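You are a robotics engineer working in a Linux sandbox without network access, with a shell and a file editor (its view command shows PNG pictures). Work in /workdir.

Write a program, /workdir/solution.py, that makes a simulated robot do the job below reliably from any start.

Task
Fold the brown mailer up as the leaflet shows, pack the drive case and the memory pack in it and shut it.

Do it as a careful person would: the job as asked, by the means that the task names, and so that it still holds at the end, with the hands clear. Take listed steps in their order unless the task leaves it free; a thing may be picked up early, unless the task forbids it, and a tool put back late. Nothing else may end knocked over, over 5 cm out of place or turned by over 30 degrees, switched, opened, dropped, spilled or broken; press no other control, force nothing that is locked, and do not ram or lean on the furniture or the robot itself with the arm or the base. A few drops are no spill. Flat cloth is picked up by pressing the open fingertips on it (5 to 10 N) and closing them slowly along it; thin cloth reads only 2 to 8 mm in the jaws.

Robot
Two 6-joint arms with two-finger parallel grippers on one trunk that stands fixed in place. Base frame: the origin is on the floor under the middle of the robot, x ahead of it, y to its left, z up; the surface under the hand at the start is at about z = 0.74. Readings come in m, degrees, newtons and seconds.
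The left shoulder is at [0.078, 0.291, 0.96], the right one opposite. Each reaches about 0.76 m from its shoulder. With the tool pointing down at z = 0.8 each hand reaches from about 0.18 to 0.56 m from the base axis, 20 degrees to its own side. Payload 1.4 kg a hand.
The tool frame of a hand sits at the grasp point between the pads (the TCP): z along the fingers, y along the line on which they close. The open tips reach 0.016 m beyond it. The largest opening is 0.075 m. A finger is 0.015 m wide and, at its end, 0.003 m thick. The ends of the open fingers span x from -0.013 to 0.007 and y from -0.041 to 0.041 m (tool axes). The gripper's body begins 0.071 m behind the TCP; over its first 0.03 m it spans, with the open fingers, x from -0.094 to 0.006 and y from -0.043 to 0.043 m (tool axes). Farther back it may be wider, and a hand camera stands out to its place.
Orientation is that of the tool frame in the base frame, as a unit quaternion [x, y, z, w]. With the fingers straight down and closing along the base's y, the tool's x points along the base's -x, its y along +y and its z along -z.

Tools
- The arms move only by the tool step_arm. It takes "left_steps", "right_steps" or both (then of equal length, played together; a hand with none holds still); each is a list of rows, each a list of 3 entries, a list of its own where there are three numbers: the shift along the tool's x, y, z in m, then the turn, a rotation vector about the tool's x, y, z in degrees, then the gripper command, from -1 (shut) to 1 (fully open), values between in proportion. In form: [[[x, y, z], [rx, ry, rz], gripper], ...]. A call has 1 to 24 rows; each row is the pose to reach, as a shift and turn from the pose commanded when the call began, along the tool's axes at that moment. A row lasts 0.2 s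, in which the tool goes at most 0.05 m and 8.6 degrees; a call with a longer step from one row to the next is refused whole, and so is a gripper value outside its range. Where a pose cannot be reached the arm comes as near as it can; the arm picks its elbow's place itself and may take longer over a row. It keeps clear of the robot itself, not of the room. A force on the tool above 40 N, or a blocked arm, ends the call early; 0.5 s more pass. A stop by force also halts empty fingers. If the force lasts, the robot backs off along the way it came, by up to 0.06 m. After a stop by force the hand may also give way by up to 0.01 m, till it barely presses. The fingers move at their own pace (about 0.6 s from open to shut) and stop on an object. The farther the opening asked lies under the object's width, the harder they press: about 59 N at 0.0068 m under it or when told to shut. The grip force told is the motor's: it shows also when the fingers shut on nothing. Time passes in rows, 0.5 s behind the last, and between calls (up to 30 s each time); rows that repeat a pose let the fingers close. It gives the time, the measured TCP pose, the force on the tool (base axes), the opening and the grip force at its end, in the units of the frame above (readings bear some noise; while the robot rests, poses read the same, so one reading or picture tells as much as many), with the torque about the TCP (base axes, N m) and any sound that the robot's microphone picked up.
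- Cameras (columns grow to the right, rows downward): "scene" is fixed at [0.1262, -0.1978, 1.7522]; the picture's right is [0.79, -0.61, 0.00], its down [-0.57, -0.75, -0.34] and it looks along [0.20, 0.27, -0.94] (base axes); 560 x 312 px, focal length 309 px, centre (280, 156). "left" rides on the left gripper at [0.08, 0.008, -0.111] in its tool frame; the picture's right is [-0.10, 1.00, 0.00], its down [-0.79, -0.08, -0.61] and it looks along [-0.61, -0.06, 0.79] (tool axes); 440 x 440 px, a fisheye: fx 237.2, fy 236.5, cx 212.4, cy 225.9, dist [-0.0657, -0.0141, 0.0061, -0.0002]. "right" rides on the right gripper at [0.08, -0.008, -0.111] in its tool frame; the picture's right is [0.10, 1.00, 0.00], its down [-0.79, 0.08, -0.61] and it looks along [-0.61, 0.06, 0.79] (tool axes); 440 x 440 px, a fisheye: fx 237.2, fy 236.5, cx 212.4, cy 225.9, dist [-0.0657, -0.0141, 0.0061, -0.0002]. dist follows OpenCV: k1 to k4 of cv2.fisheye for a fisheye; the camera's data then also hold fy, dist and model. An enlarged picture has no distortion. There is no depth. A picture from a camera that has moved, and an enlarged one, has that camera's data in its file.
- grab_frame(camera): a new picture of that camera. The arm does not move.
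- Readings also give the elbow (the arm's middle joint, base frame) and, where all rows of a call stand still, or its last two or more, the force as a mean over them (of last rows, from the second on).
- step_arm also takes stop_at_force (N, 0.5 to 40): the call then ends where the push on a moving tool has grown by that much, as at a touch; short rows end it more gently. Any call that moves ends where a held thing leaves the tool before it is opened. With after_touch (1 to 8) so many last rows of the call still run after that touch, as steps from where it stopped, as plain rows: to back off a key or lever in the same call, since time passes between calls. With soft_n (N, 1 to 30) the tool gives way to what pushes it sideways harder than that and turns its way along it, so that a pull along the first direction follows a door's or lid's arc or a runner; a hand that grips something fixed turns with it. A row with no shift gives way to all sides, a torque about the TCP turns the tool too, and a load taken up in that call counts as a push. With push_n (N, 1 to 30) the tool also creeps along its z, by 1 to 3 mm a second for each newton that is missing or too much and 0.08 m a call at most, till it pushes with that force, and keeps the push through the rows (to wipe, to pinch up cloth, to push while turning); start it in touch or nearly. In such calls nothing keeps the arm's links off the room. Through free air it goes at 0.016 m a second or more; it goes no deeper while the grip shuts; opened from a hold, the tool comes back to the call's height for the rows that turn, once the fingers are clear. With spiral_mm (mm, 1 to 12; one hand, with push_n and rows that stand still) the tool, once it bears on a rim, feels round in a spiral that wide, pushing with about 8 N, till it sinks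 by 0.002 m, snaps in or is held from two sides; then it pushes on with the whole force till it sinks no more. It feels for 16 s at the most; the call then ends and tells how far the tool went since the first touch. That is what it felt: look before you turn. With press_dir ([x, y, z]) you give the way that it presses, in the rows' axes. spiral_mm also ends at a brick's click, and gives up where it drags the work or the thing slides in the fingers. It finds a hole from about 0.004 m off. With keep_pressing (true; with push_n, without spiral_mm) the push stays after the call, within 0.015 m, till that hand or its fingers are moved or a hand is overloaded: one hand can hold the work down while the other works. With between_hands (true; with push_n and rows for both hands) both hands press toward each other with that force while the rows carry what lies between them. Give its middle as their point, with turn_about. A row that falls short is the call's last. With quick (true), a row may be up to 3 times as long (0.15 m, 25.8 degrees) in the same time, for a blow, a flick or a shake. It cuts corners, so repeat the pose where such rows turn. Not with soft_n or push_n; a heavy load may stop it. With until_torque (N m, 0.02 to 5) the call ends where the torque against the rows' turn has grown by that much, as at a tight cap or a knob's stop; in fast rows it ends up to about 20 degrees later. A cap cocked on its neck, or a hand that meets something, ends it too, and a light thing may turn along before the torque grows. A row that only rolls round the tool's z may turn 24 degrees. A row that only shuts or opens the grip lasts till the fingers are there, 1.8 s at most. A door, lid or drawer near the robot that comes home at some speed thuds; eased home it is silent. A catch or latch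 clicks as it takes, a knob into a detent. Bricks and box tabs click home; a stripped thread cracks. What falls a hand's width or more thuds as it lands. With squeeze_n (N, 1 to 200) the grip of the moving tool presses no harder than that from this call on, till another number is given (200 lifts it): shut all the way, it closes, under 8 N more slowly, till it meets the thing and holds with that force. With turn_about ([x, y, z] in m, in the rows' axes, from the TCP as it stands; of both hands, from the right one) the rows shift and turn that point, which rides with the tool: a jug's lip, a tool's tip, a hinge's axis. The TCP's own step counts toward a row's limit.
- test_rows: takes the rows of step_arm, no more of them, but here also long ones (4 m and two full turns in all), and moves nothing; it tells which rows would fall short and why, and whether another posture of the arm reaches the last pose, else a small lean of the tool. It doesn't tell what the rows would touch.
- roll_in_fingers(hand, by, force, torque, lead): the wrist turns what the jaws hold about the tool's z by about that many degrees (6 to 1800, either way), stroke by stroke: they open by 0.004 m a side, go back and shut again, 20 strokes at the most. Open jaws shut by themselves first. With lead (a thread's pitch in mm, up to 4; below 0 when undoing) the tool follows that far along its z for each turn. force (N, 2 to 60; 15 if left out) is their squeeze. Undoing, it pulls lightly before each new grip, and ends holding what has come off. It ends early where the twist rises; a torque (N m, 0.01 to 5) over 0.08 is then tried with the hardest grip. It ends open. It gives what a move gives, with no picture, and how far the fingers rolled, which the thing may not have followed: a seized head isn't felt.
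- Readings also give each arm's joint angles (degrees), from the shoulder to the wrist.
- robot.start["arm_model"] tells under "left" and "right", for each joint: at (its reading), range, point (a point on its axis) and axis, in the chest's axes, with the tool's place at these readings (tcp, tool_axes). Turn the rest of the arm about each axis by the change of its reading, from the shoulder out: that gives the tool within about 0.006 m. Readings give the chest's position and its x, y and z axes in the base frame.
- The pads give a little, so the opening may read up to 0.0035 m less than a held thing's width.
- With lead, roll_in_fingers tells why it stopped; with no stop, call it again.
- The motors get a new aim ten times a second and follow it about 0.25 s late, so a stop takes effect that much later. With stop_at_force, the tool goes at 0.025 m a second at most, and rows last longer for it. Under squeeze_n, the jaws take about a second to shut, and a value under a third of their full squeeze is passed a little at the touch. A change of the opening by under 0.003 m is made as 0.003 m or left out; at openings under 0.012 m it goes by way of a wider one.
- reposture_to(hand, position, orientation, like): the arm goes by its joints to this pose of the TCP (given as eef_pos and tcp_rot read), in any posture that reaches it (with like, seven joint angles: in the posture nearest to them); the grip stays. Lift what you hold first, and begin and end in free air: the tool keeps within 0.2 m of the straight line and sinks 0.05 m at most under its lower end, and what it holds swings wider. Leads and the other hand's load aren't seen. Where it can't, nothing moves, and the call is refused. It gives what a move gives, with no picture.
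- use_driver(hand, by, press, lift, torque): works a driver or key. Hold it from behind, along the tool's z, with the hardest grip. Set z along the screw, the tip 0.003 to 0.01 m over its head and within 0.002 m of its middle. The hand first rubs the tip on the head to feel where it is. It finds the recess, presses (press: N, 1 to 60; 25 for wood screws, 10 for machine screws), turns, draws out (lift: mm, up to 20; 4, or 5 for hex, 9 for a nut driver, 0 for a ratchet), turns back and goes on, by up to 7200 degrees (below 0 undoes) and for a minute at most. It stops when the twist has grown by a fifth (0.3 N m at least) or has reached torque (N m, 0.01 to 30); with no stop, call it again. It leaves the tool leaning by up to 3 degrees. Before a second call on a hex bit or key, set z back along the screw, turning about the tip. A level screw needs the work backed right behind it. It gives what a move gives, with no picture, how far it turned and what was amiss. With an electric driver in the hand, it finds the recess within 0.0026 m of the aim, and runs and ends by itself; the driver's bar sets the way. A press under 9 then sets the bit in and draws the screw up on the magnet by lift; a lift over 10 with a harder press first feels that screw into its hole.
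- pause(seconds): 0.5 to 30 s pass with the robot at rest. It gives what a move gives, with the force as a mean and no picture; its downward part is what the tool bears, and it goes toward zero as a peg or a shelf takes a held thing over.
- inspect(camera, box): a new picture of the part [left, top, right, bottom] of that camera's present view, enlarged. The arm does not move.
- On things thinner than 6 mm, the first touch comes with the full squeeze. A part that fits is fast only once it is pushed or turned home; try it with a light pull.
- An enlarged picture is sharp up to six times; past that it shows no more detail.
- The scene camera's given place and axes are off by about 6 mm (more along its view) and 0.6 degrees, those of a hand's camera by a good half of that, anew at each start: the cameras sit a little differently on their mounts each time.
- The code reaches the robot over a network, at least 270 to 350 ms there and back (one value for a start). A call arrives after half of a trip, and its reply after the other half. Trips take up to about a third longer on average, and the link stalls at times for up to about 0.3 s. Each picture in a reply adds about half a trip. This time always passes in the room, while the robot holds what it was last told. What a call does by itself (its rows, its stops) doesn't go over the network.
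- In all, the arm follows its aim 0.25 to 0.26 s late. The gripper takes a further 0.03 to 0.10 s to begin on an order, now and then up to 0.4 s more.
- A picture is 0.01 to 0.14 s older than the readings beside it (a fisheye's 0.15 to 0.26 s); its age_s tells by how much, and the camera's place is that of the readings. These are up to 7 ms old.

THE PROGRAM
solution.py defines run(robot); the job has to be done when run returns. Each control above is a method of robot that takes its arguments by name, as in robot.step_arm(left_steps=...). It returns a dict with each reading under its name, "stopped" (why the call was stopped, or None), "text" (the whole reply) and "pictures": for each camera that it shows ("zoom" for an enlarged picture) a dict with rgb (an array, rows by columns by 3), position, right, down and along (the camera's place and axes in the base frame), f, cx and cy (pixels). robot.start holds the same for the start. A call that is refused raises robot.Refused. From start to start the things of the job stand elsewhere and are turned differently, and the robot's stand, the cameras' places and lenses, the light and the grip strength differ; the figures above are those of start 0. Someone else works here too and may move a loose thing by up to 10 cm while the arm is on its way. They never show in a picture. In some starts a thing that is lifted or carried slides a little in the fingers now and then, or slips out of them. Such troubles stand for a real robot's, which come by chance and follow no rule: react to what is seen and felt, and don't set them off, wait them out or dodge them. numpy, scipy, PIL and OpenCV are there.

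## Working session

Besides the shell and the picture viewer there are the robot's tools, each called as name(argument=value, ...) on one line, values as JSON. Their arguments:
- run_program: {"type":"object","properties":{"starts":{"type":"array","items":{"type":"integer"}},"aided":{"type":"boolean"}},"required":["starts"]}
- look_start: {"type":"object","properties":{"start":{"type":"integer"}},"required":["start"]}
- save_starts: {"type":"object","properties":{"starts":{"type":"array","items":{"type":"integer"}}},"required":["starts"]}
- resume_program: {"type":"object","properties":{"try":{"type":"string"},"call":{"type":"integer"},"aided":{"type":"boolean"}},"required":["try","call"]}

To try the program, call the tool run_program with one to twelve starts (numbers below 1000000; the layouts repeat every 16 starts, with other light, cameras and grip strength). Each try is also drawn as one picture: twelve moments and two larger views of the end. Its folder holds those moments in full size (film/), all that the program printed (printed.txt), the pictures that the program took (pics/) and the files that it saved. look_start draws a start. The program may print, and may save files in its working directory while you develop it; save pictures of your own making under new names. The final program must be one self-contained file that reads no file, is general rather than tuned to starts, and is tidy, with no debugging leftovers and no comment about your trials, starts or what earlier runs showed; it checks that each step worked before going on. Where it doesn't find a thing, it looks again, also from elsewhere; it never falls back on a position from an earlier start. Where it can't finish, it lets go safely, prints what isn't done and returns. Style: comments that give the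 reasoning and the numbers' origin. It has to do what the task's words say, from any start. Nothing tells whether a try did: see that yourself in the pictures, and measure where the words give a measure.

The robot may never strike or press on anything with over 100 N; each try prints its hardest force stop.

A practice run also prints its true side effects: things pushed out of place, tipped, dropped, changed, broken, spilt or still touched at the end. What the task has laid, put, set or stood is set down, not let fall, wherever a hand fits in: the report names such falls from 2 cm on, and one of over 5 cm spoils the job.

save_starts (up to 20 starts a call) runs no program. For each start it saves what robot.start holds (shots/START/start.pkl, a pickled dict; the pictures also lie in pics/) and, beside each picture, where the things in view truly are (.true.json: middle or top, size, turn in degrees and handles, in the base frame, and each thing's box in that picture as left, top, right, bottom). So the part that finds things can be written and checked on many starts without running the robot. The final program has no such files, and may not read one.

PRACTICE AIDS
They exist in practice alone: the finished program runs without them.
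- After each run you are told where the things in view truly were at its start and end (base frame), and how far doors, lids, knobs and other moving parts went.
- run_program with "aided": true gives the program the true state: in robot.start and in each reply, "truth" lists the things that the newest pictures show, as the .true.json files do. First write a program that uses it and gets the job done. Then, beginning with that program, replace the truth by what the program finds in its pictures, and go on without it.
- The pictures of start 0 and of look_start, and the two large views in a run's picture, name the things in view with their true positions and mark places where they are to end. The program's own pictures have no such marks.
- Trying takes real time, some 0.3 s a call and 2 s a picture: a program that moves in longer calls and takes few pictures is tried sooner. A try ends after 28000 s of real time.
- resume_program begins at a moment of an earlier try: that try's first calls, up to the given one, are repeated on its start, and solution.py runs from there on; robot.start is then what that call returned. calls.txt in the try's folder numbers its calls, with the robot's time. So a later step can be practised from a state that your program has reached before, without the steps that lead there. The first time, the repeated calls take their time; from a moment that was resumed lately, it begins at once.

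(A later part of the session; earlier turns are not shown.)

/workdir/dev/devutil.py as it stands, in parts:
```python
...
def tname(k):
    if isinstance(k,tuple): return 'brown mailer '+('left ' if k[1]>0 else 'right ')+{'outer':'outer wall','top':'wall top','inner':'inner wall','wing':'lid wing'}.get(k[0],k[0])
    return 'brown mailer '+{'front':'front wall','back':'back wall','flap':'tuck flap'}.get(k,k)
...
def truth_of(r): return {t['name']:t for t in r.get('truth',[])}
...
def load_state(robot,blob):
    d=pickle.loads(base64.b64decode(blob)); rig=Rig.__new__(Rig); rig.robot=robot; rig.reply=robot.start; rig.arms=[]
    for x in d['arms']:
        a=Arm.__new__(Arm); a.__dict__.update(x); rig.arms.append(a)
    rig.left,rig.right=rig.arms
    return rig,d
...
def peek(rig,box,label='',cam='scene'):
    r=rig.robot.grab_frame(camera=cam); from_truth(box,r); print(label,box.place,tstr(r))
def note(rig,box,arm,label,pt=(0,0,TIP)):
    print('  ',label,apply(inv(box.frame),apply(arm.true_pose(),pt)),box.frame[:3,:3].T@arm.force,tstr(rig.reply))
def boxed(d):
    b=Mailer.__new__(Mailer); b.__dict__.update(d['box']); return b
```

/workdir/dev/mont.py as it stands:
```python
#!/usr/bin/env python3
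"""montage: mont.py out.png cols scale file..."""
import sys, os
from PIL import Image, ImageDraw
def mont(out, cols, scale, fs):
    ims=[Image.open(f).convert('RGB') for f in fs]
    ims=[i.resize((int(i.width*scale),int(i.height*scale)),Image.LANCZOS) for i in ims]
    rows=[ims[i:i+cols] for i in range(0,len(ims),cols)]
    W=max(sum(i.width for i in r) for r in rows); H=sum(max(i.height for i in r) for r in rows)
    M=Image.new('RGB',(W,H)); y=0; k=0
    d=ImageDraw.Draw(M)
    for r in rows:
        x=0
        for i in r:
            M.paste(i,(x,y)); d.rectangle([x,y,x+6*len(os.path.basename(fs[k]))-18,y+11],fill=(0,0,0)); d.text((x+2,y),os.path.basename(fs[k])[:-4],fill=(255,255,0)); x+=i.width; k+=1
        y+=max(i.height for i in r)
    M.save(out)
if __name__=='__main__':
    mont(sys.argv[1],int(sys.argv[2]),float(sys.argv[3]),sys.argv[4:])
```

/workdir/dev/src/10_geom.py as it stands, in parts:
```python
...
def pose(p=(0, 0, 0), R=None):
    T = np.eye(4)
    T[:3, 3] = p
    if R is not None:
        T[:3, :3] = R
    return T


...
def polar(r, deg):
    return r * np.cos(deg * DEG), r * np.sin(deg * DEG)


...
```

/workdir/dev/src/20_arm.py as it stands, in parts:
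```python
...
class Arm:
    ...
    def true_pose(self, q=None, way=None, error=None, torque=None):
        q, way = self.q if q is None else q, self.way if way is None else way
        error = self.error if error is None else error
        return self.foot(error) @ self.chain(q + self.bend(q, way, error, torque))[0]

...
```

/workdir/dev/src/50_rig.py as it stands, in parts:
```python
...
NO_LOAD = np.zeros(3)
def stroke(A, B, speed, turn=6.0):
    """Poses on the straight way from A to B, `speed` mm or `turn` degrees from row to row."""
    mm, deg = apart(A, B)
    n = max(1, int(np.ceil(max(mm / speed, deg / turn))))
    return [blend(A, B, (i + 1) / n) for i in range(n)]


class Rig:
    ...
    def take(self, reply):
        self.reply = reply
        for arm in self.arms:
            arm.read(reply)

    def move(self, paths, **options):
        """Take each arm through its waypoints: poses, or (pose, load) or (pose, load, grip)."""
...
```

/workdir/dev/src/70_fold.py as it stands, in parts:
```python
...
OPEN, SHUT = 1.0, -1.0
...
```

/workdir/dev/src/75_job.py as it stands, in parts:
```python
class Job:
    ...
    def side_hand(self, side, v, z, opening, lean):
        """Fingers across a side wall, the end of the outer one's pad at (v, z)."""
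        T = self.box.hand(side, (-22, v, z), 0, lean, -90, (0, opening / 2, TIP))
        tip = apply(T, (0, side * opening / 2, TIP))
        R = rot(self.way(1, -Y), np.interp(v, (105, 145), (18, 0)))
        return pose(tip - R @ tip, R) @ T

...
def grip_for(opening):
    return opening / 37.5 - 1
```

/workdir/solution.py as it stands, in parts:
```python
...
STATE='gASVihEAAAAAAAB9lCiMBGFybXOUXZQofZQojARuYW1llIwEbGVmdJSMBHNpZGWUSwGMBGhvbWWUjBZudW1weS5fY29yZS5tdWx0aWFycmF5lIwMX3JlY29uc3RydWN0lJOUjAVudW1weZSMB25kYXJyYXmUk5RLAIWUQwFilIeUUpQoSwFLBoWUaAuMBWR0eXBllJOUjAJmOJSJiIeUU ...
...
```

```bash
cd /workdir; cat dev/src/10_geom.py dev/src/20_arm.py dev/src/40_mailer.py dev/src/50_rig.py
```

```text
import cv2
import numpy as np
from scipy.ndimage import map_coordinates
from scipy.spatial import cKDTree
from scipy.spatial.transform import Rotation

# Lengths are in mm throughout; metres appear only where the robot is spoken to.
TABLE = 740.0
X, Y, Z = np.eye(3)


class Failed(Exception):
    """A step could not be made to work."""


# ------------------------------------------------------------------ geometry

def unit(v):
    v = np.asarray(v, float)
    return v / np.linalg.norm(v, axis=-1, keepdims=True)


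def cross(a, b):
    """np.cross without its overhead, which would dominate the arm's kinematics."""
    return a[..., [1, 2, 0]] * b[..., [2, 0, 1]] - a[..., [2, 0, 1]] * b[..., [1, 2, 0]]


def spin(v):
    """Rotation matrix of a rotation vector (radians)."""
    a = np.sqrt(v @ v)
    if a < 1e-12:
        return np.eye(3)
    x, y, z = v / a
    k = np.array([[0, -z, y], [z, 0, -x], [-y, x, 0]])
    return np.eye(3) + np.sin(a) * k + (1 - np.cos(a)) * k @ k


def rot(axis, deg):
    return spin(unit(axis) * np.radians(deg))


def rotvec(R):
    v = np.array([R[2, 1] - R[1, 2], R[0, 2] - R[2, 0], R[1, 0] - R[0, 1]]) / 2
    s, c = np.sqrt(v @ v), (np.trace(R) - 1) / 2
    if c < -0.9:
        return Rotation.from_matrix(R).as_rotvec()
    return v if s < 1e-9 else v * np.arctan2(s, c) / s


def pose(p=(0, 0, 0), R=None):
    T = np.eye(4)
    T[:3, 3] = p
    if R is not None:
        T[:3, :3] = R
    return T


def twist(d):
    """Pose from a shift and a rotation vector."""
    return pose(d[:3], spin(d[3:]))


def inv(T):
    return pose(-T[:3, :3].T @ T[:3, 3], T[:3, :3].T)


def apply(T, P):
    return np.asarray(P, float) @ T[:3, :3].T + T[:3, 3]


def gap(A, B):
    """Shift and rotation vector, in the outer frame's axes, that take pose A to pose B."""
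    return np.r_[B[:3, 3] - A[:3, 3], rotvec(B[:3, :3] @ A[:3, :3].T)]


def blend(A, B, f):
    d = gap(A, B) * f
    return pose(A[:3, 3] + d[:3], spin(d[3:]) @ A[:3, :3])


def apart(A, B):
    """Distance (mm) and angle (degrees) between two poses."""
    d = gap(A, B)
    return np.linalg.norm(d[:3]), np.degrees(np.linalg.norm(d[3:]))


def shifted(T, d):
    return pose(d) @ T


def polar(r, deg):
    return r * np.cos(deg * DEG), r * np.sin(deg * DEG)


def steps(first, last, most):
    """Even steps of at most `most` from after `first` up to `last`."""
    return np.linspace(first, last, max(1, int(np.ceil(abs(last - first) / most))) + 1)[1:]


def grid(*spans, step):
    """Points that fill a box, given as a (low, high) span for each axis."""
    axes = [np.linspace(a, b, int(np.ceil((b - a) / step)) + 1) for a, b in spans]
    return np.stack(np.meshgrid(*axes), -1).reshape(-1, len(spans))


def on_table(x, y, yaw):
    return pose((x, y, TABLE), rot(Z, yaw))


def wrap(deg, period=360):
    return (deg + period / 2) % period - period / 2


def along_edges(chains, step):
    """Evenly spaced points on polylines, with the direction of the line at each."""
    points, ways = [], []
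    for chain in chains:
        for a, b in zip(np.array(chain[:-1], float), np.array(chain[1:], float)):
            n = max(1, int(np.linalg.norm(b - a) / step))
            points += [a + (b - a) * (i + 0.5) / n for i in range(n)]
            ways += [unit(b - a)] * n
    return np.array(points), np.array(ways)


# ------------------------------------------------------------------ the arms

DEG = np.pi / 180
JOINTS = [0, 1, 3, 4, 5, 6]      # the third of the seven listed joints does not exist


class Arm:
    """One arm: the kinematics that its readings follow, and where it truly is.

    The readings come from the motors. The true hand differs from them by what `error` holds:
    the place of the arm's foot (6), the joints' zeros (6), the camera's seat on the hand (6),
    the joints' sag per N m of weight (6) and their play (6). It is fitted anew at each start.
    """
    FOOT, ZERO, SEAT, SAG, PLAY = (slice(6 * i, 6 * i + 6) for i in range(5))
    # Usual values and spreads of the errors; the seat's are those given for the hand cameras.
    USUAL = np.r_[0, 0, 0, 0, -.7 * DEG, np.zeros(13), np.array([0, .06, .05, .4, .4, 0]) * DEG,
                  np.array([.16, .05, .01, .11, .09, .08]) * DEG]
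    SPREAD = np.r_[[12] * 3, np.array([.2, .5, .2, .8, .8, .8, 2.5, 2.5, 2.5]) * DEG,
                   [3.5] * 3, [.3 * DEG] * 3, np.array([.001, .02, .03, .1, .15, .001]) * DEG,
                   [.025 * DEG] * 6]
    # A moving joint trails its command by its friction over its stiffness.
    FRICTION = np.array([.24, .76, .56, .40, .44, .44]) * DEG
    STIFFNESS = np.array([80, 80, 80, 10, 10, 10])                   # N m / rad

    def __init__(self, name, start):
        self.name, self.side = name, 1 if name == "left" else -1
        model, chest = start["arm_model"][name], np.array(start["chest position"])
        self.home = np.radians(model["at"])[JOINTS]
        self.low, self.high = np.radians(model["range"])[JOINTS].T
        self.points = (np.array(model["point"])[JOINTS] + chest) * 1000
        self.axes = unit(np.array(model["axis"])[JOINTS])
        self.tool = pose((model["tcp"] + chest) * 1000,
                         Rotation.from_matrix(np.array(model["tool_axes"]).T).as_matrix())
        self.mount = inv(self.tool) @ stated_pose(start["pictures"][name])
        self.error = self.USUAL.copy()
        self.q = self.home.copy()           # motor angles as last read
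        self.aim = self.home.copy()         # motor angles wanted at the end of the last move
        self.sent = self.home.copy()        # motor angles commanded to get there
        self.way = np.zeros(6)              # the way each joint last went
        self.goal = self.tool.copy()        # true pose wanted at the end of the last move
        self.load = np.zeros(3)             # force (N) with which the hand is meant to press
        self.grip, self.opening = 1.0, start[name + "_opening"] * 1000

    def chain(self, q):
        """Tool pose, joint points and joint axes of the ideal arm."""
        R, t, points, axes = np.eye(3), np.zeros(3), np.empty((6, 3)), np.empty((6, 3))
        for i in range(6):
            points[i], axes[i] = R @ self.points[i] + t, R @ self.axes[i]
            R = R @ spin(self.axes[i] * (q[i] - self.home[i]))
            t = points[i] - R @ self.points[i]
        return pose(t, R) @ self.tool, points, axes

    def jacobian(self, q):
        T, points, axes = self.chain(q)
        return T, np.vstack([cross(axes, T[:3, 3] - points).T, axes.T])

    def weight_torques(self, q):
        """N m on each joint from point masses (kg) for upper arm, forearm, wrist and hand."""
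        T, points, axes = self.chain(q)
        masses = (((points[1] + points[2]) / 2, 1.2, 2), ((points[2] + points[3]) / 2, 0.9, 3),
                  (points[4], 0.45, 4), (apply(T, (-40, 0, -110)), 0.9, 6))
        torque = np.zeros(6)
        for at, kg, n in masses:
            torque[:n] -= 9.81e-3 * kg * cross(axes[:n], at - points[:n])[:, 2]
        return torque

    def bend(self, q, way, error, torque=None):
        """How far the links are from the motors' angles."""
        torque = self.weight_torques(q) if torque is None else torque
        # Play is taken up behind the motion in the big joints, by the hand's weight in the wrist.
        slack = np.r_[-way[:3], np.tanh(torque[3:] / 0.05)]
        return error[self.ZERO] + error[self.SAG] * torque + error[self.PLAY] * slack

    @staticmethod
    def foot(error):
        middle = pose((400, 0, TABLE))      # turned about the work, so shifts and turns decouple
        return middle @ twist(error[Arm.FOOT]) @ inv(middle)

    def true_pose(self, q=None, way=None, error=None, torque=None):
        q, way = self.q if q is None else q, self.way if way is None else way
        error = self.error if error is None else error
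        return self.foot(error) @ self.chain(q + self.bend(q, way, error, torque))[0]

    def camera_seat(self, error=None):
        return self.mount @ twist((self.error if error is None else error)[self.SEAT])

    def ideal_angles(self, T, q, margin=0.0):
        """Angles near q that put the ideal arm at T, and by how much (about mm) it misses."""
        weight = np.array([1, 1, 1, 200, 200, 200])
        for _ in range(40):
            now, J = self.jacobian(q)
            miss, J = gap(now, T) * weight, J * weight[:, None]
            step = np.linalg.solve(J.T @ J + 20 * np.eye(6), J.T @ miss)
            new = np.clip(q + step * min(1, 0.35 / (np.abs(step).max() + 1e-12)),
                          self.low + margin, self.high - margin)
            done, q = np.abs(new - q).max() < 2e-5, new
            if done:
                break
        return q, np.linalg.norm(miss)

    def angles_for(self, T, q, way=None):
        """Motor angles near q that truly put the hand at T, and the miss."""
        way = self.way if way is None else way
        links, miss = self.ideal_angles(inv(self.foot(self.error)) @ T, q, -0.2)
        q = links - self.bend(links, way, self.error)
        inside = np.clip(q, self.low + DEG, self.high - DEG)
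        return inside, miss + 200 * np.abs(inside - q).max()

    def read(self, reply):
        """Motor angles from the rounded joint and pose readings together."""
        q = np.radians(reply[self.name + "_joint angles"])[JOINTS]
        T = pose(np.array(reply[self.name + "_eef_pos"]) * 1000,
                 Rotation.from_quat(reply[self.name + "_tcp_rot"]).as_matrix())
        now, J = self.jacobian(q)
        weight = 1 / np.array([.15, .15, .15, 6e-4, 6e-4, 6e-4])
        J = J * weight[:, None]
        self.q = q + np.linalg.solve(J.T @ J + np.eye(6) / (.03 * DEG) ** 2,
                                     J.T @ (gap(now, T) * weight))
        self.opening = reply[self.name + "_opening"] * 1000
        self.force = np.array(reply[self.name + "_ft_force"])

    def command_for(self, T, load):
        """Motor command that brings the hand to T next, pressing with `load` (N) at the tips.

        Each joint is led by its friction in the way it has to go, so that it does not trail.
        """
        q, miss = self.angles_for(T, self.aim)
        turn = q - self.aim
        way = np.where(np.abs(turn) > 0.04 * DEG, np.sign(turn), self.way)
        q = q + self.error[self.PLAY] * np.r_[(way - self.way)[:3], 0, 0, 0]
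        self.aim, self.way, self.goal, self.load = q, way, T, np.asarray(load, float)
        return q + 0.85 * self.FRICTION * way + self.give(q, self.load), miss

    def tip(self):
        return apply(self.true_pose(), (0, 0, TIP))

    def tip_error(self):
        return self.tip() - apply(self.goal, (0, 0, TIP))

    def give(self, q, load):
        """Turn of the soft joints under a force at the fingertips."""
        T, points, axes = self.chain(q)
        lever = cross(axes, apply(T, (0, 0, TIP)) - points) / 1000
        return lever @ load / self.STIFFNESS


# ------------------------------------------------------------------ the mailer

# The mailer's frame lies under the middle of its floor: x toward the lid, y to the left, z up.
# Sizes were measured on rectified pictures of the flat blank.
THICK = 2.8


def mirrored(half):
    return half + [(x, -y) for x, y in reversed(half)]


def make_panels():
    """name: (parent, a point of the crease, the crease's axis, outline in the flat blank)."""
    ear = [(57.3, 90), (57.3, 135.8), (61.2, 139.8), (97, 139.8), (111.2, 114.8), (112.7, 90)]
    panels = {
        "floor": (None, None, None, mirrored([(-54, 93), (54, 93)])),
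        "front": ("floor", (-54, 0), Y, mirrored(
            [(-104, 1), (-105.5, 5.5), (-109.5, 9.5), (-115, 11), (-115, 90.2), (-54, 90.2)])),
        "back": ("floor", (54, 0), -Y, mirrored([(54, 90.2), (115.2, 90.2)])),
        "lid": ("back", (115.2, 0), -Y, mirrored([(115.2, 82.3), (219.5, 82.3)])),
        "flap": ("lid", (219.5, 0), -Y, mirrored(
            [(219.5, 77.3), (252, 77.3), (260, 75.7), (267.6, 70.5), (272, 63.3), (273.7, 55.5)])),
    }
    for s in (1, -1):
        for name, parent, y, outline in (
                ("front ear", "front", 90, [(-x, y) for x, y in reversed(ear)]),
                ("back ear", "back", 90, ear),
                ("outer", "floor", 93, [(-55.4, 93), (-55.4, 154.4), (55.4, 154.4), (55.4, 93)]),
                ("top", ("outer", s), 154.2, [(-51.3, 154.2), (-51, 161), (51, 161), (51.3, 154.2)]),
                ("inner", ("top", s), 161, [(-51, 161), (-48.2, 219.8), (48.2, 219.8), (51, 161)]),
                ("wing", "lid", 82, [(118, 82), (119, 90.5), (123, 99.6), (128.4, 107.4),
                                     (136.9, 116.1), (148.6, 125.4), (162, 133.7), (194.3, 133.7),
                                     (212.7, 82)])):
            panels[name, s] = (parent, (0, s * y), s * X, [(x, s * y) for x, y in outline[::s]])
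    return panels


PANELS = make_panels()


class Mailer:
    """Where the mailer lies and how far each crease is folded (degrees; 90 in the shut box)."""

    def __init__(self, place):
        self.place = np.array(place, float)         # x, y, and the turn about z in degrees
        self.fold = {name: 0.0 for name in PANELS if name != "floor"}

    @property
    def frame(self):
        return on_table(*self.place)

    def hand(self, side, at, heading, lean=0.0, toward=0.0, point=(0, 0, TIP)):
        """As hand(), in the mailer's frame and with the tool's `point` at `at`.

        The figures are those for the left side; on the right (side -1) all is mirrored.
        """
        T = hand(np.multiply(at, (1, side, 1)), side * heading, lean, side * toward)
        return self.frame @ T @ pose(TIP * Z - np.multiply(point, (1, side, 1)))

    def panel_poses(self, changes=None, frame=None):
        """For each panel, the pose that takes points of the flat blank to where they are now."""
        fold = {**self.fold, **(changes or {})}
        poses = {"floor": self.frame if frame is None else frame}
        for name, (parent, at, axis, _) in PANELS.items():
            if parent:
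                R, at = spin(axis * fold[name] * DEG), np.r_[at, THICK / 2]
                poses[name] = poses[parent] @ pose(at - R @ at, R)
        return poses

    def points(self):
        """Points all over the card as it stands."""
        return np.concatenate([apply(T, SHEETS[name]) for name, T in self.panel_poses().items()])


def sheet_points(outline, step=7.0):
    corners = np.float32(outline)
    filling = [p for p in grid(*zip(corners.min(0), corners.max(0)), step=step)
               if cv2.pointPolygonTest(corners, tuple(map(float, p)), False) > 0]
    P = np.array([*filling, *along_edges([outline + outline[:1]], step)[0]])
    return np.c_[P, np.full(len(P), THICK / 2)]


SHEETS = {name: sheet_points(panel[3]) for name, panel in PANELS.items()}


def rim_samples(step=4.0):
    """Points on the flat blank's rim, the way the rim runs there, and its outward normal."""
    solids = [np.float32(p[3]) for p in PANELS.values()]
    points, ways = along_edges([p[3] + p[3][:1] for p in PANELS.values()], step)
    out = np.c_[-ways[:, 1], ways[:, 0]]
    free = [all(cv2.pointPolygonTest(s, tuple(p + n * d), False) < 0 for s in solids for d in (1, 4))
            for p, n in zip(points, out)]
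    return tuple(np.c_[a[free], np.zeros(sum(free))] for a in (points, ways, out))


RIM = rim_samples()
POSE_STEPS = np.r_[[1e-2] * 3, [1e-4] * 3]


def rim_targets(view, camera, reach):
    """Rim points of the flat blank, seen from `camera` in its frame, and the edges found."""
    P, way, out = RIM
    turned_away = ((camera[:3, 3] - P) * out).sum(1) < 0    # then the upper corner is the outline
    P = P + np.outer(turned_away * THICK, Z)
    uv, n = view.across(P, way, out, camera)
    shift, found = card_edges(view, uv, n, reach)
    return P[found], n[found], ((uv * n).sum(1) + shift)[found]


def camera_from_blank(view, camera, reaches=(24, 16, 10, 6, 4, 3, 3)):
    """The camera's pose in the flat blank's frame, its information matrix, and the fit's count."""
    info, count = np.zeros((6, 6)), 0
    for reach in reaches:
        P, n, target = rim_targets(view, camera, reach)
        if len(P) < 30:
            return camera, info, 0
        x, info, r = solve_robust(
            lambda x: (view.project(P, camera @ twist(x)) * n).sum(1) - target, np.zeros(6),
            POSE_STEPS, (np.zeros(6), np.r_[[8] * 3, [4 * DEG] * 3]), max(0.5, reach / 6), 3)
        camera, count = camera @ twist(x), int((np.abs(r) < 0.7).sum())
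    return camera, info, count


def finger_outline():
    """Points on the outline of the open fingers, as the hand's own camera sees it (tool frame)."""
    lines = (((6.1, 2.45, 13), (6.1, 6.35, -9), 6, Y), ((6.1, 8.65, -16), (6.1, 20.8, -45), 6, Y),
             ((-13.1, 0, 9), (-35.9, 0, -25), 10, -Y), ((6.1, 0.8, 15.5), (6.1, 1.2, 15.5), 3, Z))
    rows = [(p * (1, s, 1), unit(np.subtract(b, a)) * (1, s, 1), out * (1, s, 1))
            for s in (1, -1) for a, b, n, out in lines for p in np.linspace(a, b, n) + 38.1 * Y]
    return tuple(np.array(column) for column in zip(*rows))


def seat_from_fingers(arm, views):
    """The camera's seat error from pictures of the wide open fingers, with its information."""
    P, way, out = finger_outline()
    x, prior = np.zeros(6), (np.zeros(6), Arm.SPREAD[Arm.SEAT])
    for reach in (12, 6, 3, 2, 2):
        uv, n = views[0].across(P, way, out, arm.mount @ twist(x))
        shifts = np.ma.array([np.ma.array(shift, mask=~found) for shift, found in
                              (finger_edges(view, uv, n, reach) for view in views)])
        shift = np.ma.median(shifts, 0)
        ok, target = ~np.ma.getmaskarray(shift), (uv * n).sum(1) + shift.filled(0)
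        x, info, _ = solve_robust(
            lambda x: ((views[0].project(P, arm.mount @ twist(x)) * n).sum(1) - target)[ok],
            x, POSE_STEPS, prior, max(0.4, reach / 6))
    return x, info


def whitener(info, floor):
    """Matrix that scales a 6-vector by its uncertainty: that of `info`, plus `floor`."""
    cover = np.linalg.inv(info + np.diag(1e-4 / floor ** 2)) + np.diag(floor ** 2)
    return np.linalg.cholesky(np.linalg.inv(cover)).T


def fit_arms(arms, sights, seats, place, place_spread):
    """Fit both arms' errors and the blank's place to sights of the flat blank.

    A sight is (arm, motor angles, ways, camera pose in the blank's frame, information).
    """
    size = len(Arm.USUAL)
    floor = np.r_[[.3] * 3, [.06 * DEG] * 3]        # what the model of the arm leaves unexplained
    rows = [(arm, q, way, arm.weight_torques(q), inv(camera), whitener(info, floor))
            for arm, q, way, camera, info in sights]

    def residual(x):
        errors = {arm: x[3 + i * size:3 + (i + 1) * size] for i, arm in enumerate(arms)}
        to_blank, r = inv(on_table(*x[:3])), []
        for arm, q, way, torque, from_seen, white in rows:
            e = errors[arm]
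            D = from_seen @ to_blank @ arm.true_pose(q, way, e, torque) @ arm.camera_seat(e)
            r.append(white @ gap(np.eye(4), D))
        for arm, (seat, info) in seats.items():
            r.append(whitener(info, floor / 3) @ (errors[arm][Arm.SEAT] - seat))
        return np.concatenate(r) / 3        # so that the robust fit lets go from 3 sigma on

    spread = np.r_[place_spread, np.tile(Arm.SPREAD, len(arms))]
    prior = np.r_[place, np.tile(Arm.USUAL, len(arms))], 3 * spread
    x = np.concatenate([place] + [arm.error for arm in arms])
    for scale in (30, 4, 1):
        x, _, r = solve_robust(lambda x: residual(x) / scale, x, spread / 100,
                               (prior[0], prior[1] * scale), 1, 1 if scale > 1 else 2)
    for i, arm in enumerate(arms):
        arm.error = x[3 + i * size:3 + (i + 1) * size]
    return x[:3], 3 * r


def place_flat(views, place, reaches=(14, 8, 4, 3)):
    """The flat blank's place from calibrated views, and how many rim points bear it out."""
    place = np.array(place, float)
    for reach in reaches:
        seen = [(v, *rim_targets(v, inv(on_table(*place)) @ v.camera, reach)) for v in views]
        place, _, r = solve_robust(
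            lambda x: np.concatenate([(v.project(apply(on_table(*x), P)) * n).sum(1) - target
                                      for v, P, n, target in seen]),
            place, np.full(3, 1e-2), (place, np.array([20, 20, 10.])), max(0.7, reach / 5), 3)
    return place, int((np.abs(r) < 1.5).sum())


# ------------------------------------------------------------------ moving

DOWN = np.diag([-1.0, 1.0, -1.0])       # fingers straight down, camera toward the robot
NO_LOAD = np.zeros(3)


def stroke(A, B, speed, turn=6.0):
    """Poses on the straight way from A to B, `speed` mm or `turn` degrees from row to row."""
    mm, deg = apart(A, B)
    n = max(1, int(np.ceil(max(mm / speed, deg / turn))))
    return [blend(A, B, (i + 1) / n) for i in range(n)]


class Rig:
    """Both arms, moved by true poses, and the cameras."""

    def __init__(self, robot):
        self.robot = robot
        self.left, self.right = self.arms = [Arm(n, robot.start) for n in ("left", "right")]
        self.reply = robot.start

    def send(self, commands, **options):
        """Play motor commands, {arm: [(angles, grip), ...]}, as rows; the shorter list waits."""
        length = max(len(c) for c in commands.values())
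        rows = {arm: [(arm.chain(q)[0], q, grip) for q, grip in c + c[-1:] * (length - len(c))]
                for arm, c in commands.items()}
        fine = {arm: [] for arm in rows}
        last = {arm: arm.chain(arm.sent)[0] for arm in rows}
        for i in range(length):         # split what exceeds the limit of 50 mm and 8.6 degrees
            n = max(len(stroke(last[arm], r[i][0], 48, 8.3)) for arm, r in rows.items())
            for arm, r in rows.items():
                fine[arm] += [(blend(last[arm], r[i][0], (k + 1) / n), *r[i][1:]) for k in range(n)]
                last[arm] = r[i][0]
        for first in range(0, len(fine[arm]), 24):
            steps = {}
            for arm, r in fine.items():
                origin, part = inv(arm.chain(arm.sent)[0]), r[first:first + 24]
                steps[arm.name + "_steps"] = [
                    [(D[:3, 3] / 1000).tolist(), np.degrees(rotvec(D[:3, :3])).tolist(), float(grip)]
                    for D, grip in ((origin @ T, grip) for T, _, grip in part)]
                arm.sent = arm.ideal_angles(part[-1][0], part[-1][1], -0.2)[0]
            self.take(self.robot.step_arm(**steps, **options))
            extra = [l for l in self.reply["text"].splitlines() if not l.startswith(("t:", "left_", "right_", "chest", "left joints", "right joints", "truth"))]
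            if extra:
                print("TEXT", extra)
            if self.reply["stopped"] or "out of reach" in self.reply["text"]:
                print("stopped:", self.reply["stopped"])
                for arm in fine:        # a stop leaves the measured pose as the commanded one
                    arm.sent, arm.aim, arm.goal = arm.q.copy(), arm.q.copy(), arm.true_pose()
                return False
        return True

    def take(self, reply):
        self.reply = reply
        for arm in self.arms:
            arm.read(reply)

    def move(self, paths, **options):
        """Take each arm through its waypoints: poses, or (pose, load) or (pose, load, grip)."""
        commands = {}
        for arm, path in paths.items():
            commands[arm] = []
            for point in path:
                T, load, arm.grip = (*point, arm.grip)[:3] if isinstance(point, tuple) \
                    else (point, NO_LOAD, arm.grip)
                q, miss = arm.command_for(T, load)
                if miss > 3:
                    print("out of reach", arm.name, round(miss), T[:3, 3].round(), np.degrees(q).round())
                commands[arm].append((np.clip(q, arm.low, arm.high), arm.grip))
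        return self.send(commands, **options)

    def settle(self, *arms, within=0.8):
        """In free air: nudge the joints that stuck short of their aim."""
        for _ in range(3):
            commands = {}
            for arm in arms:
                if np.linalg.norm(arm.tip_error()) > within:
                    short = arm.aim - arm.q
                    way = np.where(np.abs(short) > 0.05 * DEG, np.sign(short), 0)
                    q = np.where(way == 0, arm.sent, np.where(
                        way == arm.way, arm.sent + short, arm.aim + 0.8 * arm.FRICTION * way))
                    arm.way = np.where(way == 0, arm.way, way)
                    arm.aim = arm.angles_for(arm.goal, arm.aim)[0]
                    commands[arm] = [(q, arm.grip)]
            if not commands:
                return
            self.send(commands)

    def swing(self, arm, T, speed=35):
        """Poses from the arm's present goal to T: the tips go straight, the joints turn evenly."""
        goal = arm.angles_for(T, arm.aim)[0]
        ends = [apply(P, TIP * Z) for P in (arm.goal, T)]

        def at(f):
            R = arm.true_pose(arm.aim + (goal - arm.aim) * f)[:3, :3]
            return pose(ends[0] + (ends[1] - ends[0]) * f - TIP * R[:, 2], R)

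        way = [at(f) for f in np.linspace(0, 1, 9)]
        n = max(1, int(np.ceil(8 * max(max(mm / speed, deg / 7.5)
                                       for mm, deg in map(apart, way, way[1:])))))
        return [at((i + 1) / n) for i in range(n - 1)] + [T]

    def look(self, arm):
        """A picture from a hand's camera, with the calibrated pose of that camera."""
        self.seen = self.robot.grab_frame(camera=arm.name)
        view = View(self.seen["pictures"][arm.name])
        view.q = arm.ideal_angles(view.camera @ inv(arm.mount), arm.q, -0.2)[0]
        view.way = np.tanh((arm.sent - view.q) / 0.002)
        view.camera = arm.true_pose(view.q, view.way) @ arm.camera_seat()
        return view
```

```bash
cd /workdir; cat dev/devutil.py dev/last.sh dev/build.sh; ls runs/047_start3 runs/047_start3/pics | head -60; tail -25 runs/047_start3/calls.txt | cut -c1-200
```

```text
# ---- development helpers
import pickle, base64
np.set_printoptions(precision=1,suppress=True,linewidth=200)
def tname(k):
    if isinstance(k,tuple): return 'brown mailer '+('left ' if k[1]>0 else 'right ')+{'outer':'outer wall','top':'wall top','inner':'inner wall','wing':'lid wing'}.get(k[0],k[0])
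    return 'brown mailer '+{'front':'front wall','back':'back wall','flap':'tuck flap'}.get(k,k)
def short(k): return (k[0].replace('front ear','fe').replace('back ear','be')+('L' if k[1]>0 else 'R')) if isinstance(k,tuple) else k
def truth_of(r): return {t['name']:t for t in r.get('truth',[])}
def tstr(r,all=False):
    T=truth_of(r); m=T.get('brown mailer')
    s=f"[{m['centre'][0]*1000:.0f} {m['centre'][1]*1000:.0f} {m['centre'][2]*1000:.0f} y{m['yaw']+90:.0f} t{m['tilt']}] " if m else ''
    return s+' '.join(f"{short(k)}={T[tname(k)]['now']:.0f}" for k in PANELS if tname(k) in T and (all or abs(T[tname(k)]['now'])>0.9))
def true_place(r):
    T=truth_of(r); m=T['brown mailer']; return np.array([m['centre'][0]*1000,m['centre'][1]*1000,m['yaw']+90.])
def save_state(rig,name,**kw):
    pickle.dump(dict(arms=[a.__dict__ for a in rig.arms],**kw),open(name+'.pkl','wb'))
def load_state(robot,blob):
    d=pickle.loads(base64.b64decode(blob)); rig=Rig.__new__(Rig); rig.robot=robot; rig.reply=robot.start; rig.arms=[]
    for x in d['arms']:
        a=Arm.__new__(Arm); a.__dict__.update(x); rig.arms.append(a)
    rig.left,rig.right=rig.arms
    return rig,d
def true_frame(r):
    T=truth_of(r); m=T.get('brown mailer')
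    if not m: return None
    A=[(0,0)];B=[m['centre'][:2]]
    for k,p in (('front',(-54,0)),('back',(54,0)),(('outer',1),(0,93)),(('outer',-1),(0,-93))):
        if tname(k) in T: A.append(p);B.append(T[tname(k)]['pivot'][:2])
    A=np.array(A,float);B=np.array(B)*1000; a=A-A.mean(0);b=B-B.mean(0); y0=(m['yaw']+90)*DEG
    yaw=np.degrees(np.arctan2((a[:,0]*b[:,1]-a[:,1]*b[:,0]).sum()+8000*np.sin(y0),(a*b).sum()+8000*np.cos(y0)))
    return on_table(*(B.mean(0)-rot(Z,yaw)[:2,:2]@A.mean(0)),yaw)
def from_truth(box,r):
    F=true_frame(r)
    if F is not None:
        if not hasattr(box,'G'): box.G=box.frame@inv(F)
        F=box.G@F; box.place=np.r_[F[:2,3],np.degrees(np.arctan2(F[1,0],F[0,0]))]
    T=truth_of(r)
    for k in box.fold:
        if tname(k) in T: box.fold[k]=T[tname(k)]['now']
def peek(rig,box,label='',cam='scene'):
    r=rig.robot.grab_frame(camera=cam); from_truth(box,r); print(label,box.place,tstr(r))
def note(rig,box,arm,label,pt=(0,0,TIP)):
    print('  ',label,apply(inv(box.frame),apply(arm.true_pose(),pt)),box.frame[:3,:3].T@arm.force,tstr(rig.reply))
def boxed(d):
    b=Mailer.__new__(Mailer); b.__dict__.update(d['box']); return b
#!/bin/bash
# last.sh cols scale [n last pictures] [run dir]: montage of the program's pictures
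cd /workdir; d=${4:-$(ls -dt runs/*/ | head -1)}
python3 dev/mont.py pics/m.png $1 $2 $(ls $d/pics/*.png | tail -${3:-8})
#!/bin/bash
# build.sh experiment.py [state.pkl]
cd /workdir
cat dev/src/[1-8]*.py dev/devutil.py > solution.py
if [ -n "$2" ]; then echo "STATE='$(base64 -w0 $2)'" >> solution.py; fi
cat $1 >> solution.py
python3 -m py_compile solution.py
runs/047_start3:
calls.txt
film
film.png
pics
printed.txt
s4.pkl
solution.py

runs/047_start3/pics:
155_scene.json
155_scene.png
160_left.json
160_left.png
177_left.json
177_left.png
119 296.0 s step_arm
120 296.4 s grab_frame
121 302.3 s step_arm
122 305.2 s step_arm
123 305.6 s grab_frame
124 308.9 s step_arm
125 311.4 s step_arm
126 314.6 s step_arm
127 318.7 s pause
128 319.1 s grab_frame
129 321.1 s step_arm
130 322.3 s step_arm
131 323.6 s step_arm
132 324.9 s step_arm
133 326.4 s step_arm
134 327.7 s step_arm
135 329.5 s step_arm
136 331.3 s step_arm
137 333.7 s step_arm
138 335.0 s step_arm
139 336.8 s step_arm
140 338.5 s step_arm
141 340.4 s step_arm
142 343.2 s step_arm
143 343.6 s grab_frame
```

View /workdir/runs/047_start3/film.png

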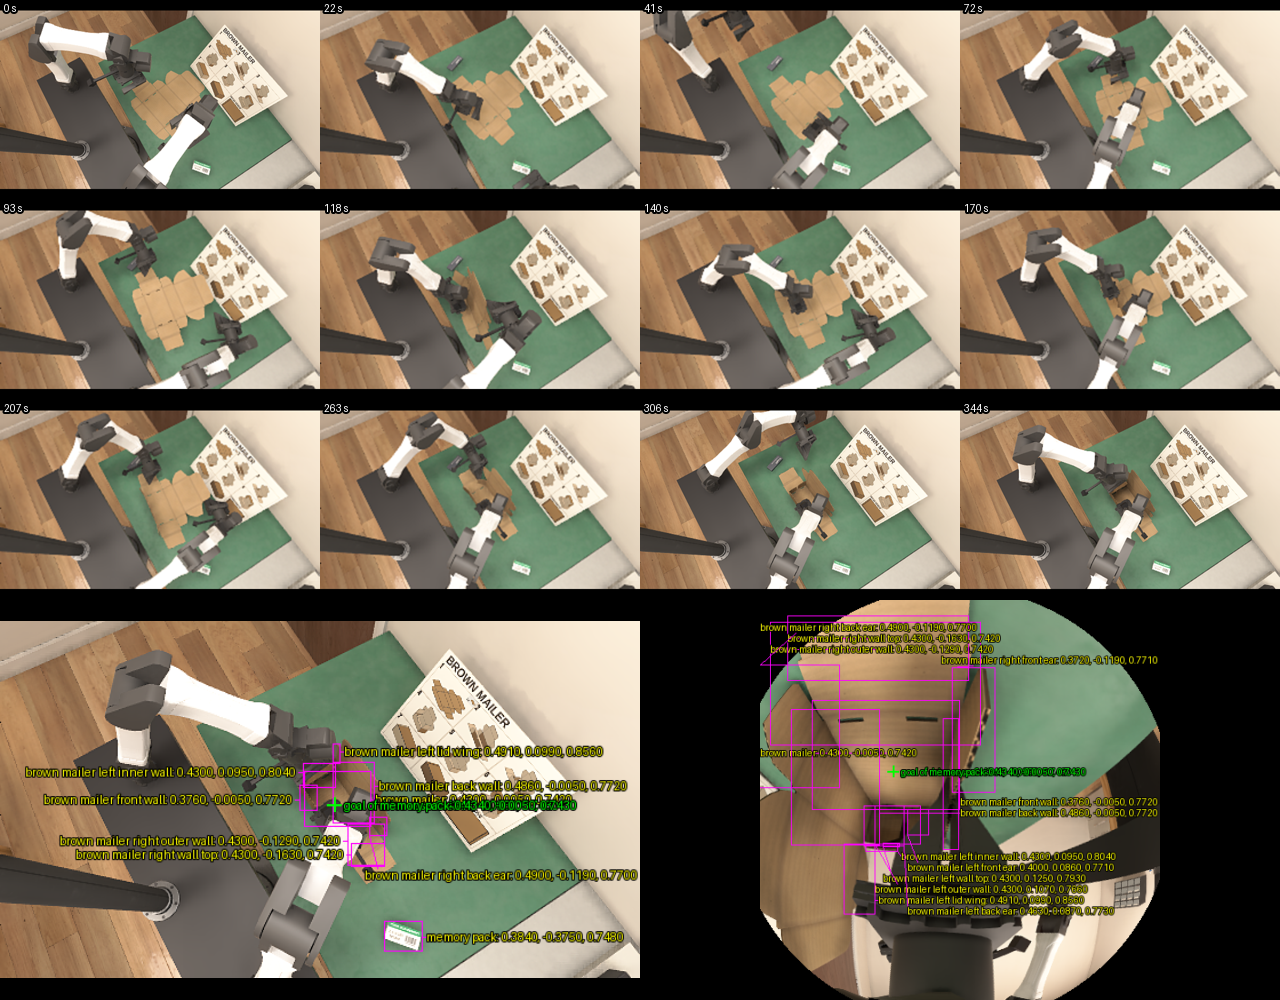

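```bash
cd /workdir
cat > dev/e28.py <<'E'
def resync(rig,arm):
    rig.take(rig.robot.start); arm.sent,arm.aim,arm.goal=arm.q.copy(),arm.q.copy(),arm.true_pose()
def tab(r):
    T=truth_of(r)
    try: o,t,i=(T[tname((k,1))]['now'] for k in ('outer','top','inner'))
    except KeyError: return None
    p=np.array([93,1.4])+polar(61.2,o)+polar(6.8,o+t)+polar(61.8,o+t+i)
    return o,t,i,p
def run(robot):
    rig,d=load_state(robot,STATE); L,R=rig.arms; box=boxed(d); J=Job(rig,box); resync(rig,L)
    L.grip=grip_for(L.opening); print(L.opening)
    peek(rig,box,'start','left')
    T=J.side_hand(1,94,20,30,0)
    rig.move({L:[(P,NO_LOAD,grip_for(30)) for P in stroke(L.goal,T,6)]}); note(rig,box,L,'down'); print(L.opening,tab(rig.reply))
    for g in (26,22,18,14):
        rig.move({L:[(J.side_hand(1,94,20,g,0),NO_LOAD,grip_for(g))]*2}); note(rig,box,L,g); print(L.opening,rig.reply['left_grip_force'],tab(rig.reply))
    peek(rig,box,'14','left')
    for f in (8,12,18,30):
        rig.move({L:[(J.side_hand(1,94,20,10,0),NO_LOAD,SHUT)]*5},squeeze_n=f); note(rig,box,L,f); print(L.opening,rig.reply['left_grip_force'],tab(rig.reply))
    peek(rig,box,'sq','left'); robot.inspect(camera='left',box=[150,130,290,270])
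    for f in (10,20,30):
        rig.move({L:[(J.side_hand(1,94,20,10,0),-f*Z,SHUT)]*3}); note(rig,box,L,f); print(L.opening,rig.reply['left_grip_force'],tab(rig.reply))
    T=L.goal
    rig.move({L:[(T,NO_LOAD,grip_for(34))]*4+stroke(T,T@pose(-85*Z),20)},squeeze_n=200)
    peek(rig,box,'rolled','left')
E
dev/build.sh dev/e28.py runs/047_start3/s4.pkl
```

```text
(no output)
```

resume_program(try="047_start3", call=137, aided=true)

```text
start 3: the program ran to its end; ended at 359 s after 18 calls; force stops 1, the hardest at 85 N; side effects: mailer is still touched; mailer front is still touched; mailer left inner is still touched; picture: runs/048_start3/film.png
truly, at the start (base frame, m): brown mailer middle [0.383, -0.011, 0.741], turned -83.0 degrees; drive case middle [0.408, 0.301, 0.748], turned -161.0 degrees; brown mailer inside top [0.387, -0.011, 0.743], turned -83.0 degrees; memory pack middle [0.384, -0.375, 0.748], turned -52.0 degrees; brown mailer right inner wall middle [0.408, -0.201, 0.741], turned to 0.0 degrees (shut 90.0, open 0.0); brown mailer right wall top middle [0.404, -0.168, 0.741], turned to 0.0 degrees (shut 90.0, open 0.0); brown mailer right front ear middle [0.316, -0.135, 0.741], turned to -0.0 degrees (shut 90.0, open 0.0); brown mailer right outer wall middle [0.4, -0.134, 0.741], turned to -0.0 degrees (shut 90.0, open 0.0); brown mailer left front ear middle [0.286, 0.091, 0.741], turned to -0.0 degrees (shut 90.0, open 0.0); brown mailer right back ear middle [0.481, -0.113, 0.741], turned to 0.0 degrees (shut 90.0, open 0.0); brown mailer left outer wall middle [0.367, 0.112, 0.741], turned to -0.0 degrees (shut 90.0, open 0.0); brown mailer left wall top middle [0.363, 0.145, 0.741], turned to 0.0 degrees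 (shut 90.0, open 0.0); brown mailer left inner wall middle [0.358, 0.178, 0.741], turned to 0.0 degrees (shut 90.0, open 0.0); brown mailer front wall middle [0.3, -0.022, 0.741], turned to 0.0 degrees (shut 90.0, open 0.0); brown mailer back wall middle [0.467, 0.0, 0.741], turned to -0.0 degrees (shut 90.0, open 0.0); brown mailer left back ear middle [0.451, 0.112, 0.741], turned to 0.0 degrees (shut 90.0, open 0.0)
truly, at the end (base frame, m): brown mailer middle [0.429, -0.006, 0.742], turned -89.0 degrees; drive case middle [0.408, 0.301, 0.748], turned -161.0 degrees; brown mailer inside top [0.433, -0.006, 0.743], turned -89.0 degrees; memory pack middle [0.384, -0.375, 0.748], turned -52.0 degrees; brown mailer left front ear middle [0.398, 0.084, 0.771], turned to 89.5 degrees (shut 90.0, open 0.0); brown mailer left outer wall middle [0.428, 0.088, 0.772], turned to 89.6 degrees (shut 90.0, open 0.0); brown mailer left inner wall middle [0.428, 0.081, 0.774], turned to 98.9 degrees (shut 90.0, open 0.0); brown mailer right front ear middle [0.372, -0.12, 0.771], turned to -10.0 degrees (shut 90.0, open 0.0); brown mailer left wall top middle [0.428, 0.084, 0.803], turned to 80.7 degrees (shut 90.0, open 0.0); brown mailer left back ear middle [0.459, 0.085, 0.772], turned to 89.5 degrees (shut 90.0, open 0.0); brown mailer front wall middle [0.375, -0.006, 0.772], turned to 90.5 degrees (shut 90.0, open 0.0); brown mailer right outer wall middle [0.43, -0.13, 0.742], turned to 0.2 degrees (shut 90.0, open 0.0); brown mailer right wall top middle [0.43, -0.164, 0.742], turned to -0.1 degrees (shut 90.0, open 0.0); brown mailer right back ear middle [0.489, -0.119, 0.771], turned to -10.5 degrees (shut 90.0, open 0.0); brown mailer back wall middle [0.484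, -0.005, 0.772], turned to 87.9 degrees (shut 90.0, open 0.0); brown mailer left lid wing middle [0.485, 0.099, 0.855], turned to 1.3 degrees (shut 90.0, open 0.0)
truly, parts that move: brown mailer right inner wall turns from 90 (shut) to 0 (open) degrees: 0 at the start, 0 to 0 on the way, 0 at the end; brown mailer right wall top turns from 90 (shut) to 0 (open) degrees: 0 at the start, -0.1 to 0 on the way, -0.1 at the end; brown mailer right front ear turns from 90 (shut) to 0 (open) degrees: -0 at the start, -10 to -0 on the way, -10 at the end; brown mailer right outer wall turns from 90 (shut) to 0 (open) degrees: -0 at the start, -0 to 0.2 on the way, 0.2 at the end; brown mailer left front ear turns from 90 (shut) to 0 (open) degrees: -0 at the start, -0 to 90.2 on the way, 89.5 at the end; brown mailer right back ear turns from 90 (shut) to 0 (open) degrees: 0 at the start, -10.5 to 0 on the way, -10.5 at the end; brown mailer left outer wall turns from 90 (shut) to 0 (open) degrees: -0 at the start, -0 to 90.5 on the way, 89.6 at the end; brown mailer left wall top turns from 90 (shut) to 0 (open) degrees: 0 at the start, 0 to 98.2 on the way, 80.7 at the end
 is now the measured one']
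stopped: stopped in row 2 (left hand): the held thing left the tool; the commanded pose is now the measured one
   14 [-21.4  87.6  23.8] [-0.9 -0.1  0.8] [432 -7 742 y0 t0] front=91 back=86 feL=90 beL=90 outerL=90 topL=70 innerL=106 wingL=1 feR=-10 beR=-10
14.0 0.1 (89.6, 69.9, 106.1, array([82.3,  3.4]))
14 [421.4  -5.7  -0.1] [431 -7 741 y0 t0] front=91 back=86 feL=90 beL=90 outerL=90 topL=70 innerL=106 wingL=1 feR=-10 beR=-10
   8 [-22.8  89.9  24. ] [-2.8  1.6  3.5] [432 -7 742 y-1 t0] front=90 back=86 feL=90 beL=90 outerL=90 topL=70 innerL=110 wingL=1 feR=-10 beR=-10
9.1 8.5 (90.0, 70.3, 109.7, array([86.6,  3.1]))
   12 [-22.8  89.9  24. ] [-3.3  1.2  2.4] [432 -7 742 y-1 t0] front=90 back=86 feL=90 beL=90 outerL=90 topL=70 innerL=110 wingL=1 feR=-10 beR=-10
9.1 8.0 (90.0, 70.3, 109.7, array([86.6,  3.1]))
   18 [-23.   89.6  24. ] [-2.3  1.9  3.8] [432 -7 742 y-1 t0] front=90 back=86 feL=90 beL=90 outerL=90 topL=70 innerL=110 wingL=1 feR=-10 beR=-10
8.8 16.5 (90.0, 70.4, 109.7, array([86.7,  3.1]))
   30 [-22.6  90.   24.1] [-3.6  1.4  4.1] [432 -7 742 y-1 t0] front=90 back=86 feL=90 beL=90 outerL=90 topL=70 innerL=110 wingL=1 feR=-10 beR=-10
8.8 27.9 (90.0, 70.3, 109.7, array([86.6,  3.1]))
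sq [422.   -5.7  -0.5] [432 -7 742 y-1 t0] front=90 back=86 feL=90 beL=90 outerL=90 topL=70 innerL=110 wingL=1 feR=-10 beR=-10
   10 [-25.4  89.9  22.1] [-1.1 -0.  12.4] [432 -7 742 y-1 t0] front=90 back=86 feL=90 beL=90 outerL=90 topL=70 innerL=110 wingL=1 feR=-10 beR=-10
8.8 27.8 (90.0, 70.4, 109.7, array([86.7,  3.1]))
   20 [-27.2  90.3  19.9] [-2.7 -0.5 21.9] [432 -7 742 y-1 t0] front=90 back=86 feL=90 beL=90 outerL=90 topL=71 innerL=109 wingL=1 feR=-10 beR=-10
8.8 28.2 (90.0, 71.2, 108.9, array([86.7,  3. ]))
TEXT ['heard: click, click']
   30 [-32.7  92.8  12.4] [ 0.  -0.7 28.3] [432 -7 742 y-1 t0] front=90 back=87 feL=90 beL=90 outerL=90 topL=80 innerL=100 wingL=1 feR=-10 beR=-10
8.8 28.5 (90.0, 80.4, 100.0, array([86.7,  1.9]))
TEXT ['stops so far: 1, the hardest at 85 N', 'stopped in row 2 (left hand): the force on the tool passed its limit at 85 N (the readings are from after the stop); the commanded pose is now the measured one']
stopped: stopped in row 2 (left hand): the force on the tool passed its limit at 85 N (the readings are from after the stop); the commanded pose is now the measured one
rolled [419.   -4.1   0.9] [429 -6 742 y1 t0] front=90 back=88 feL=90 beL=90 outerL=90 topL=81 innerL=99 wingL=1 feR=-10 beR=-10
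```

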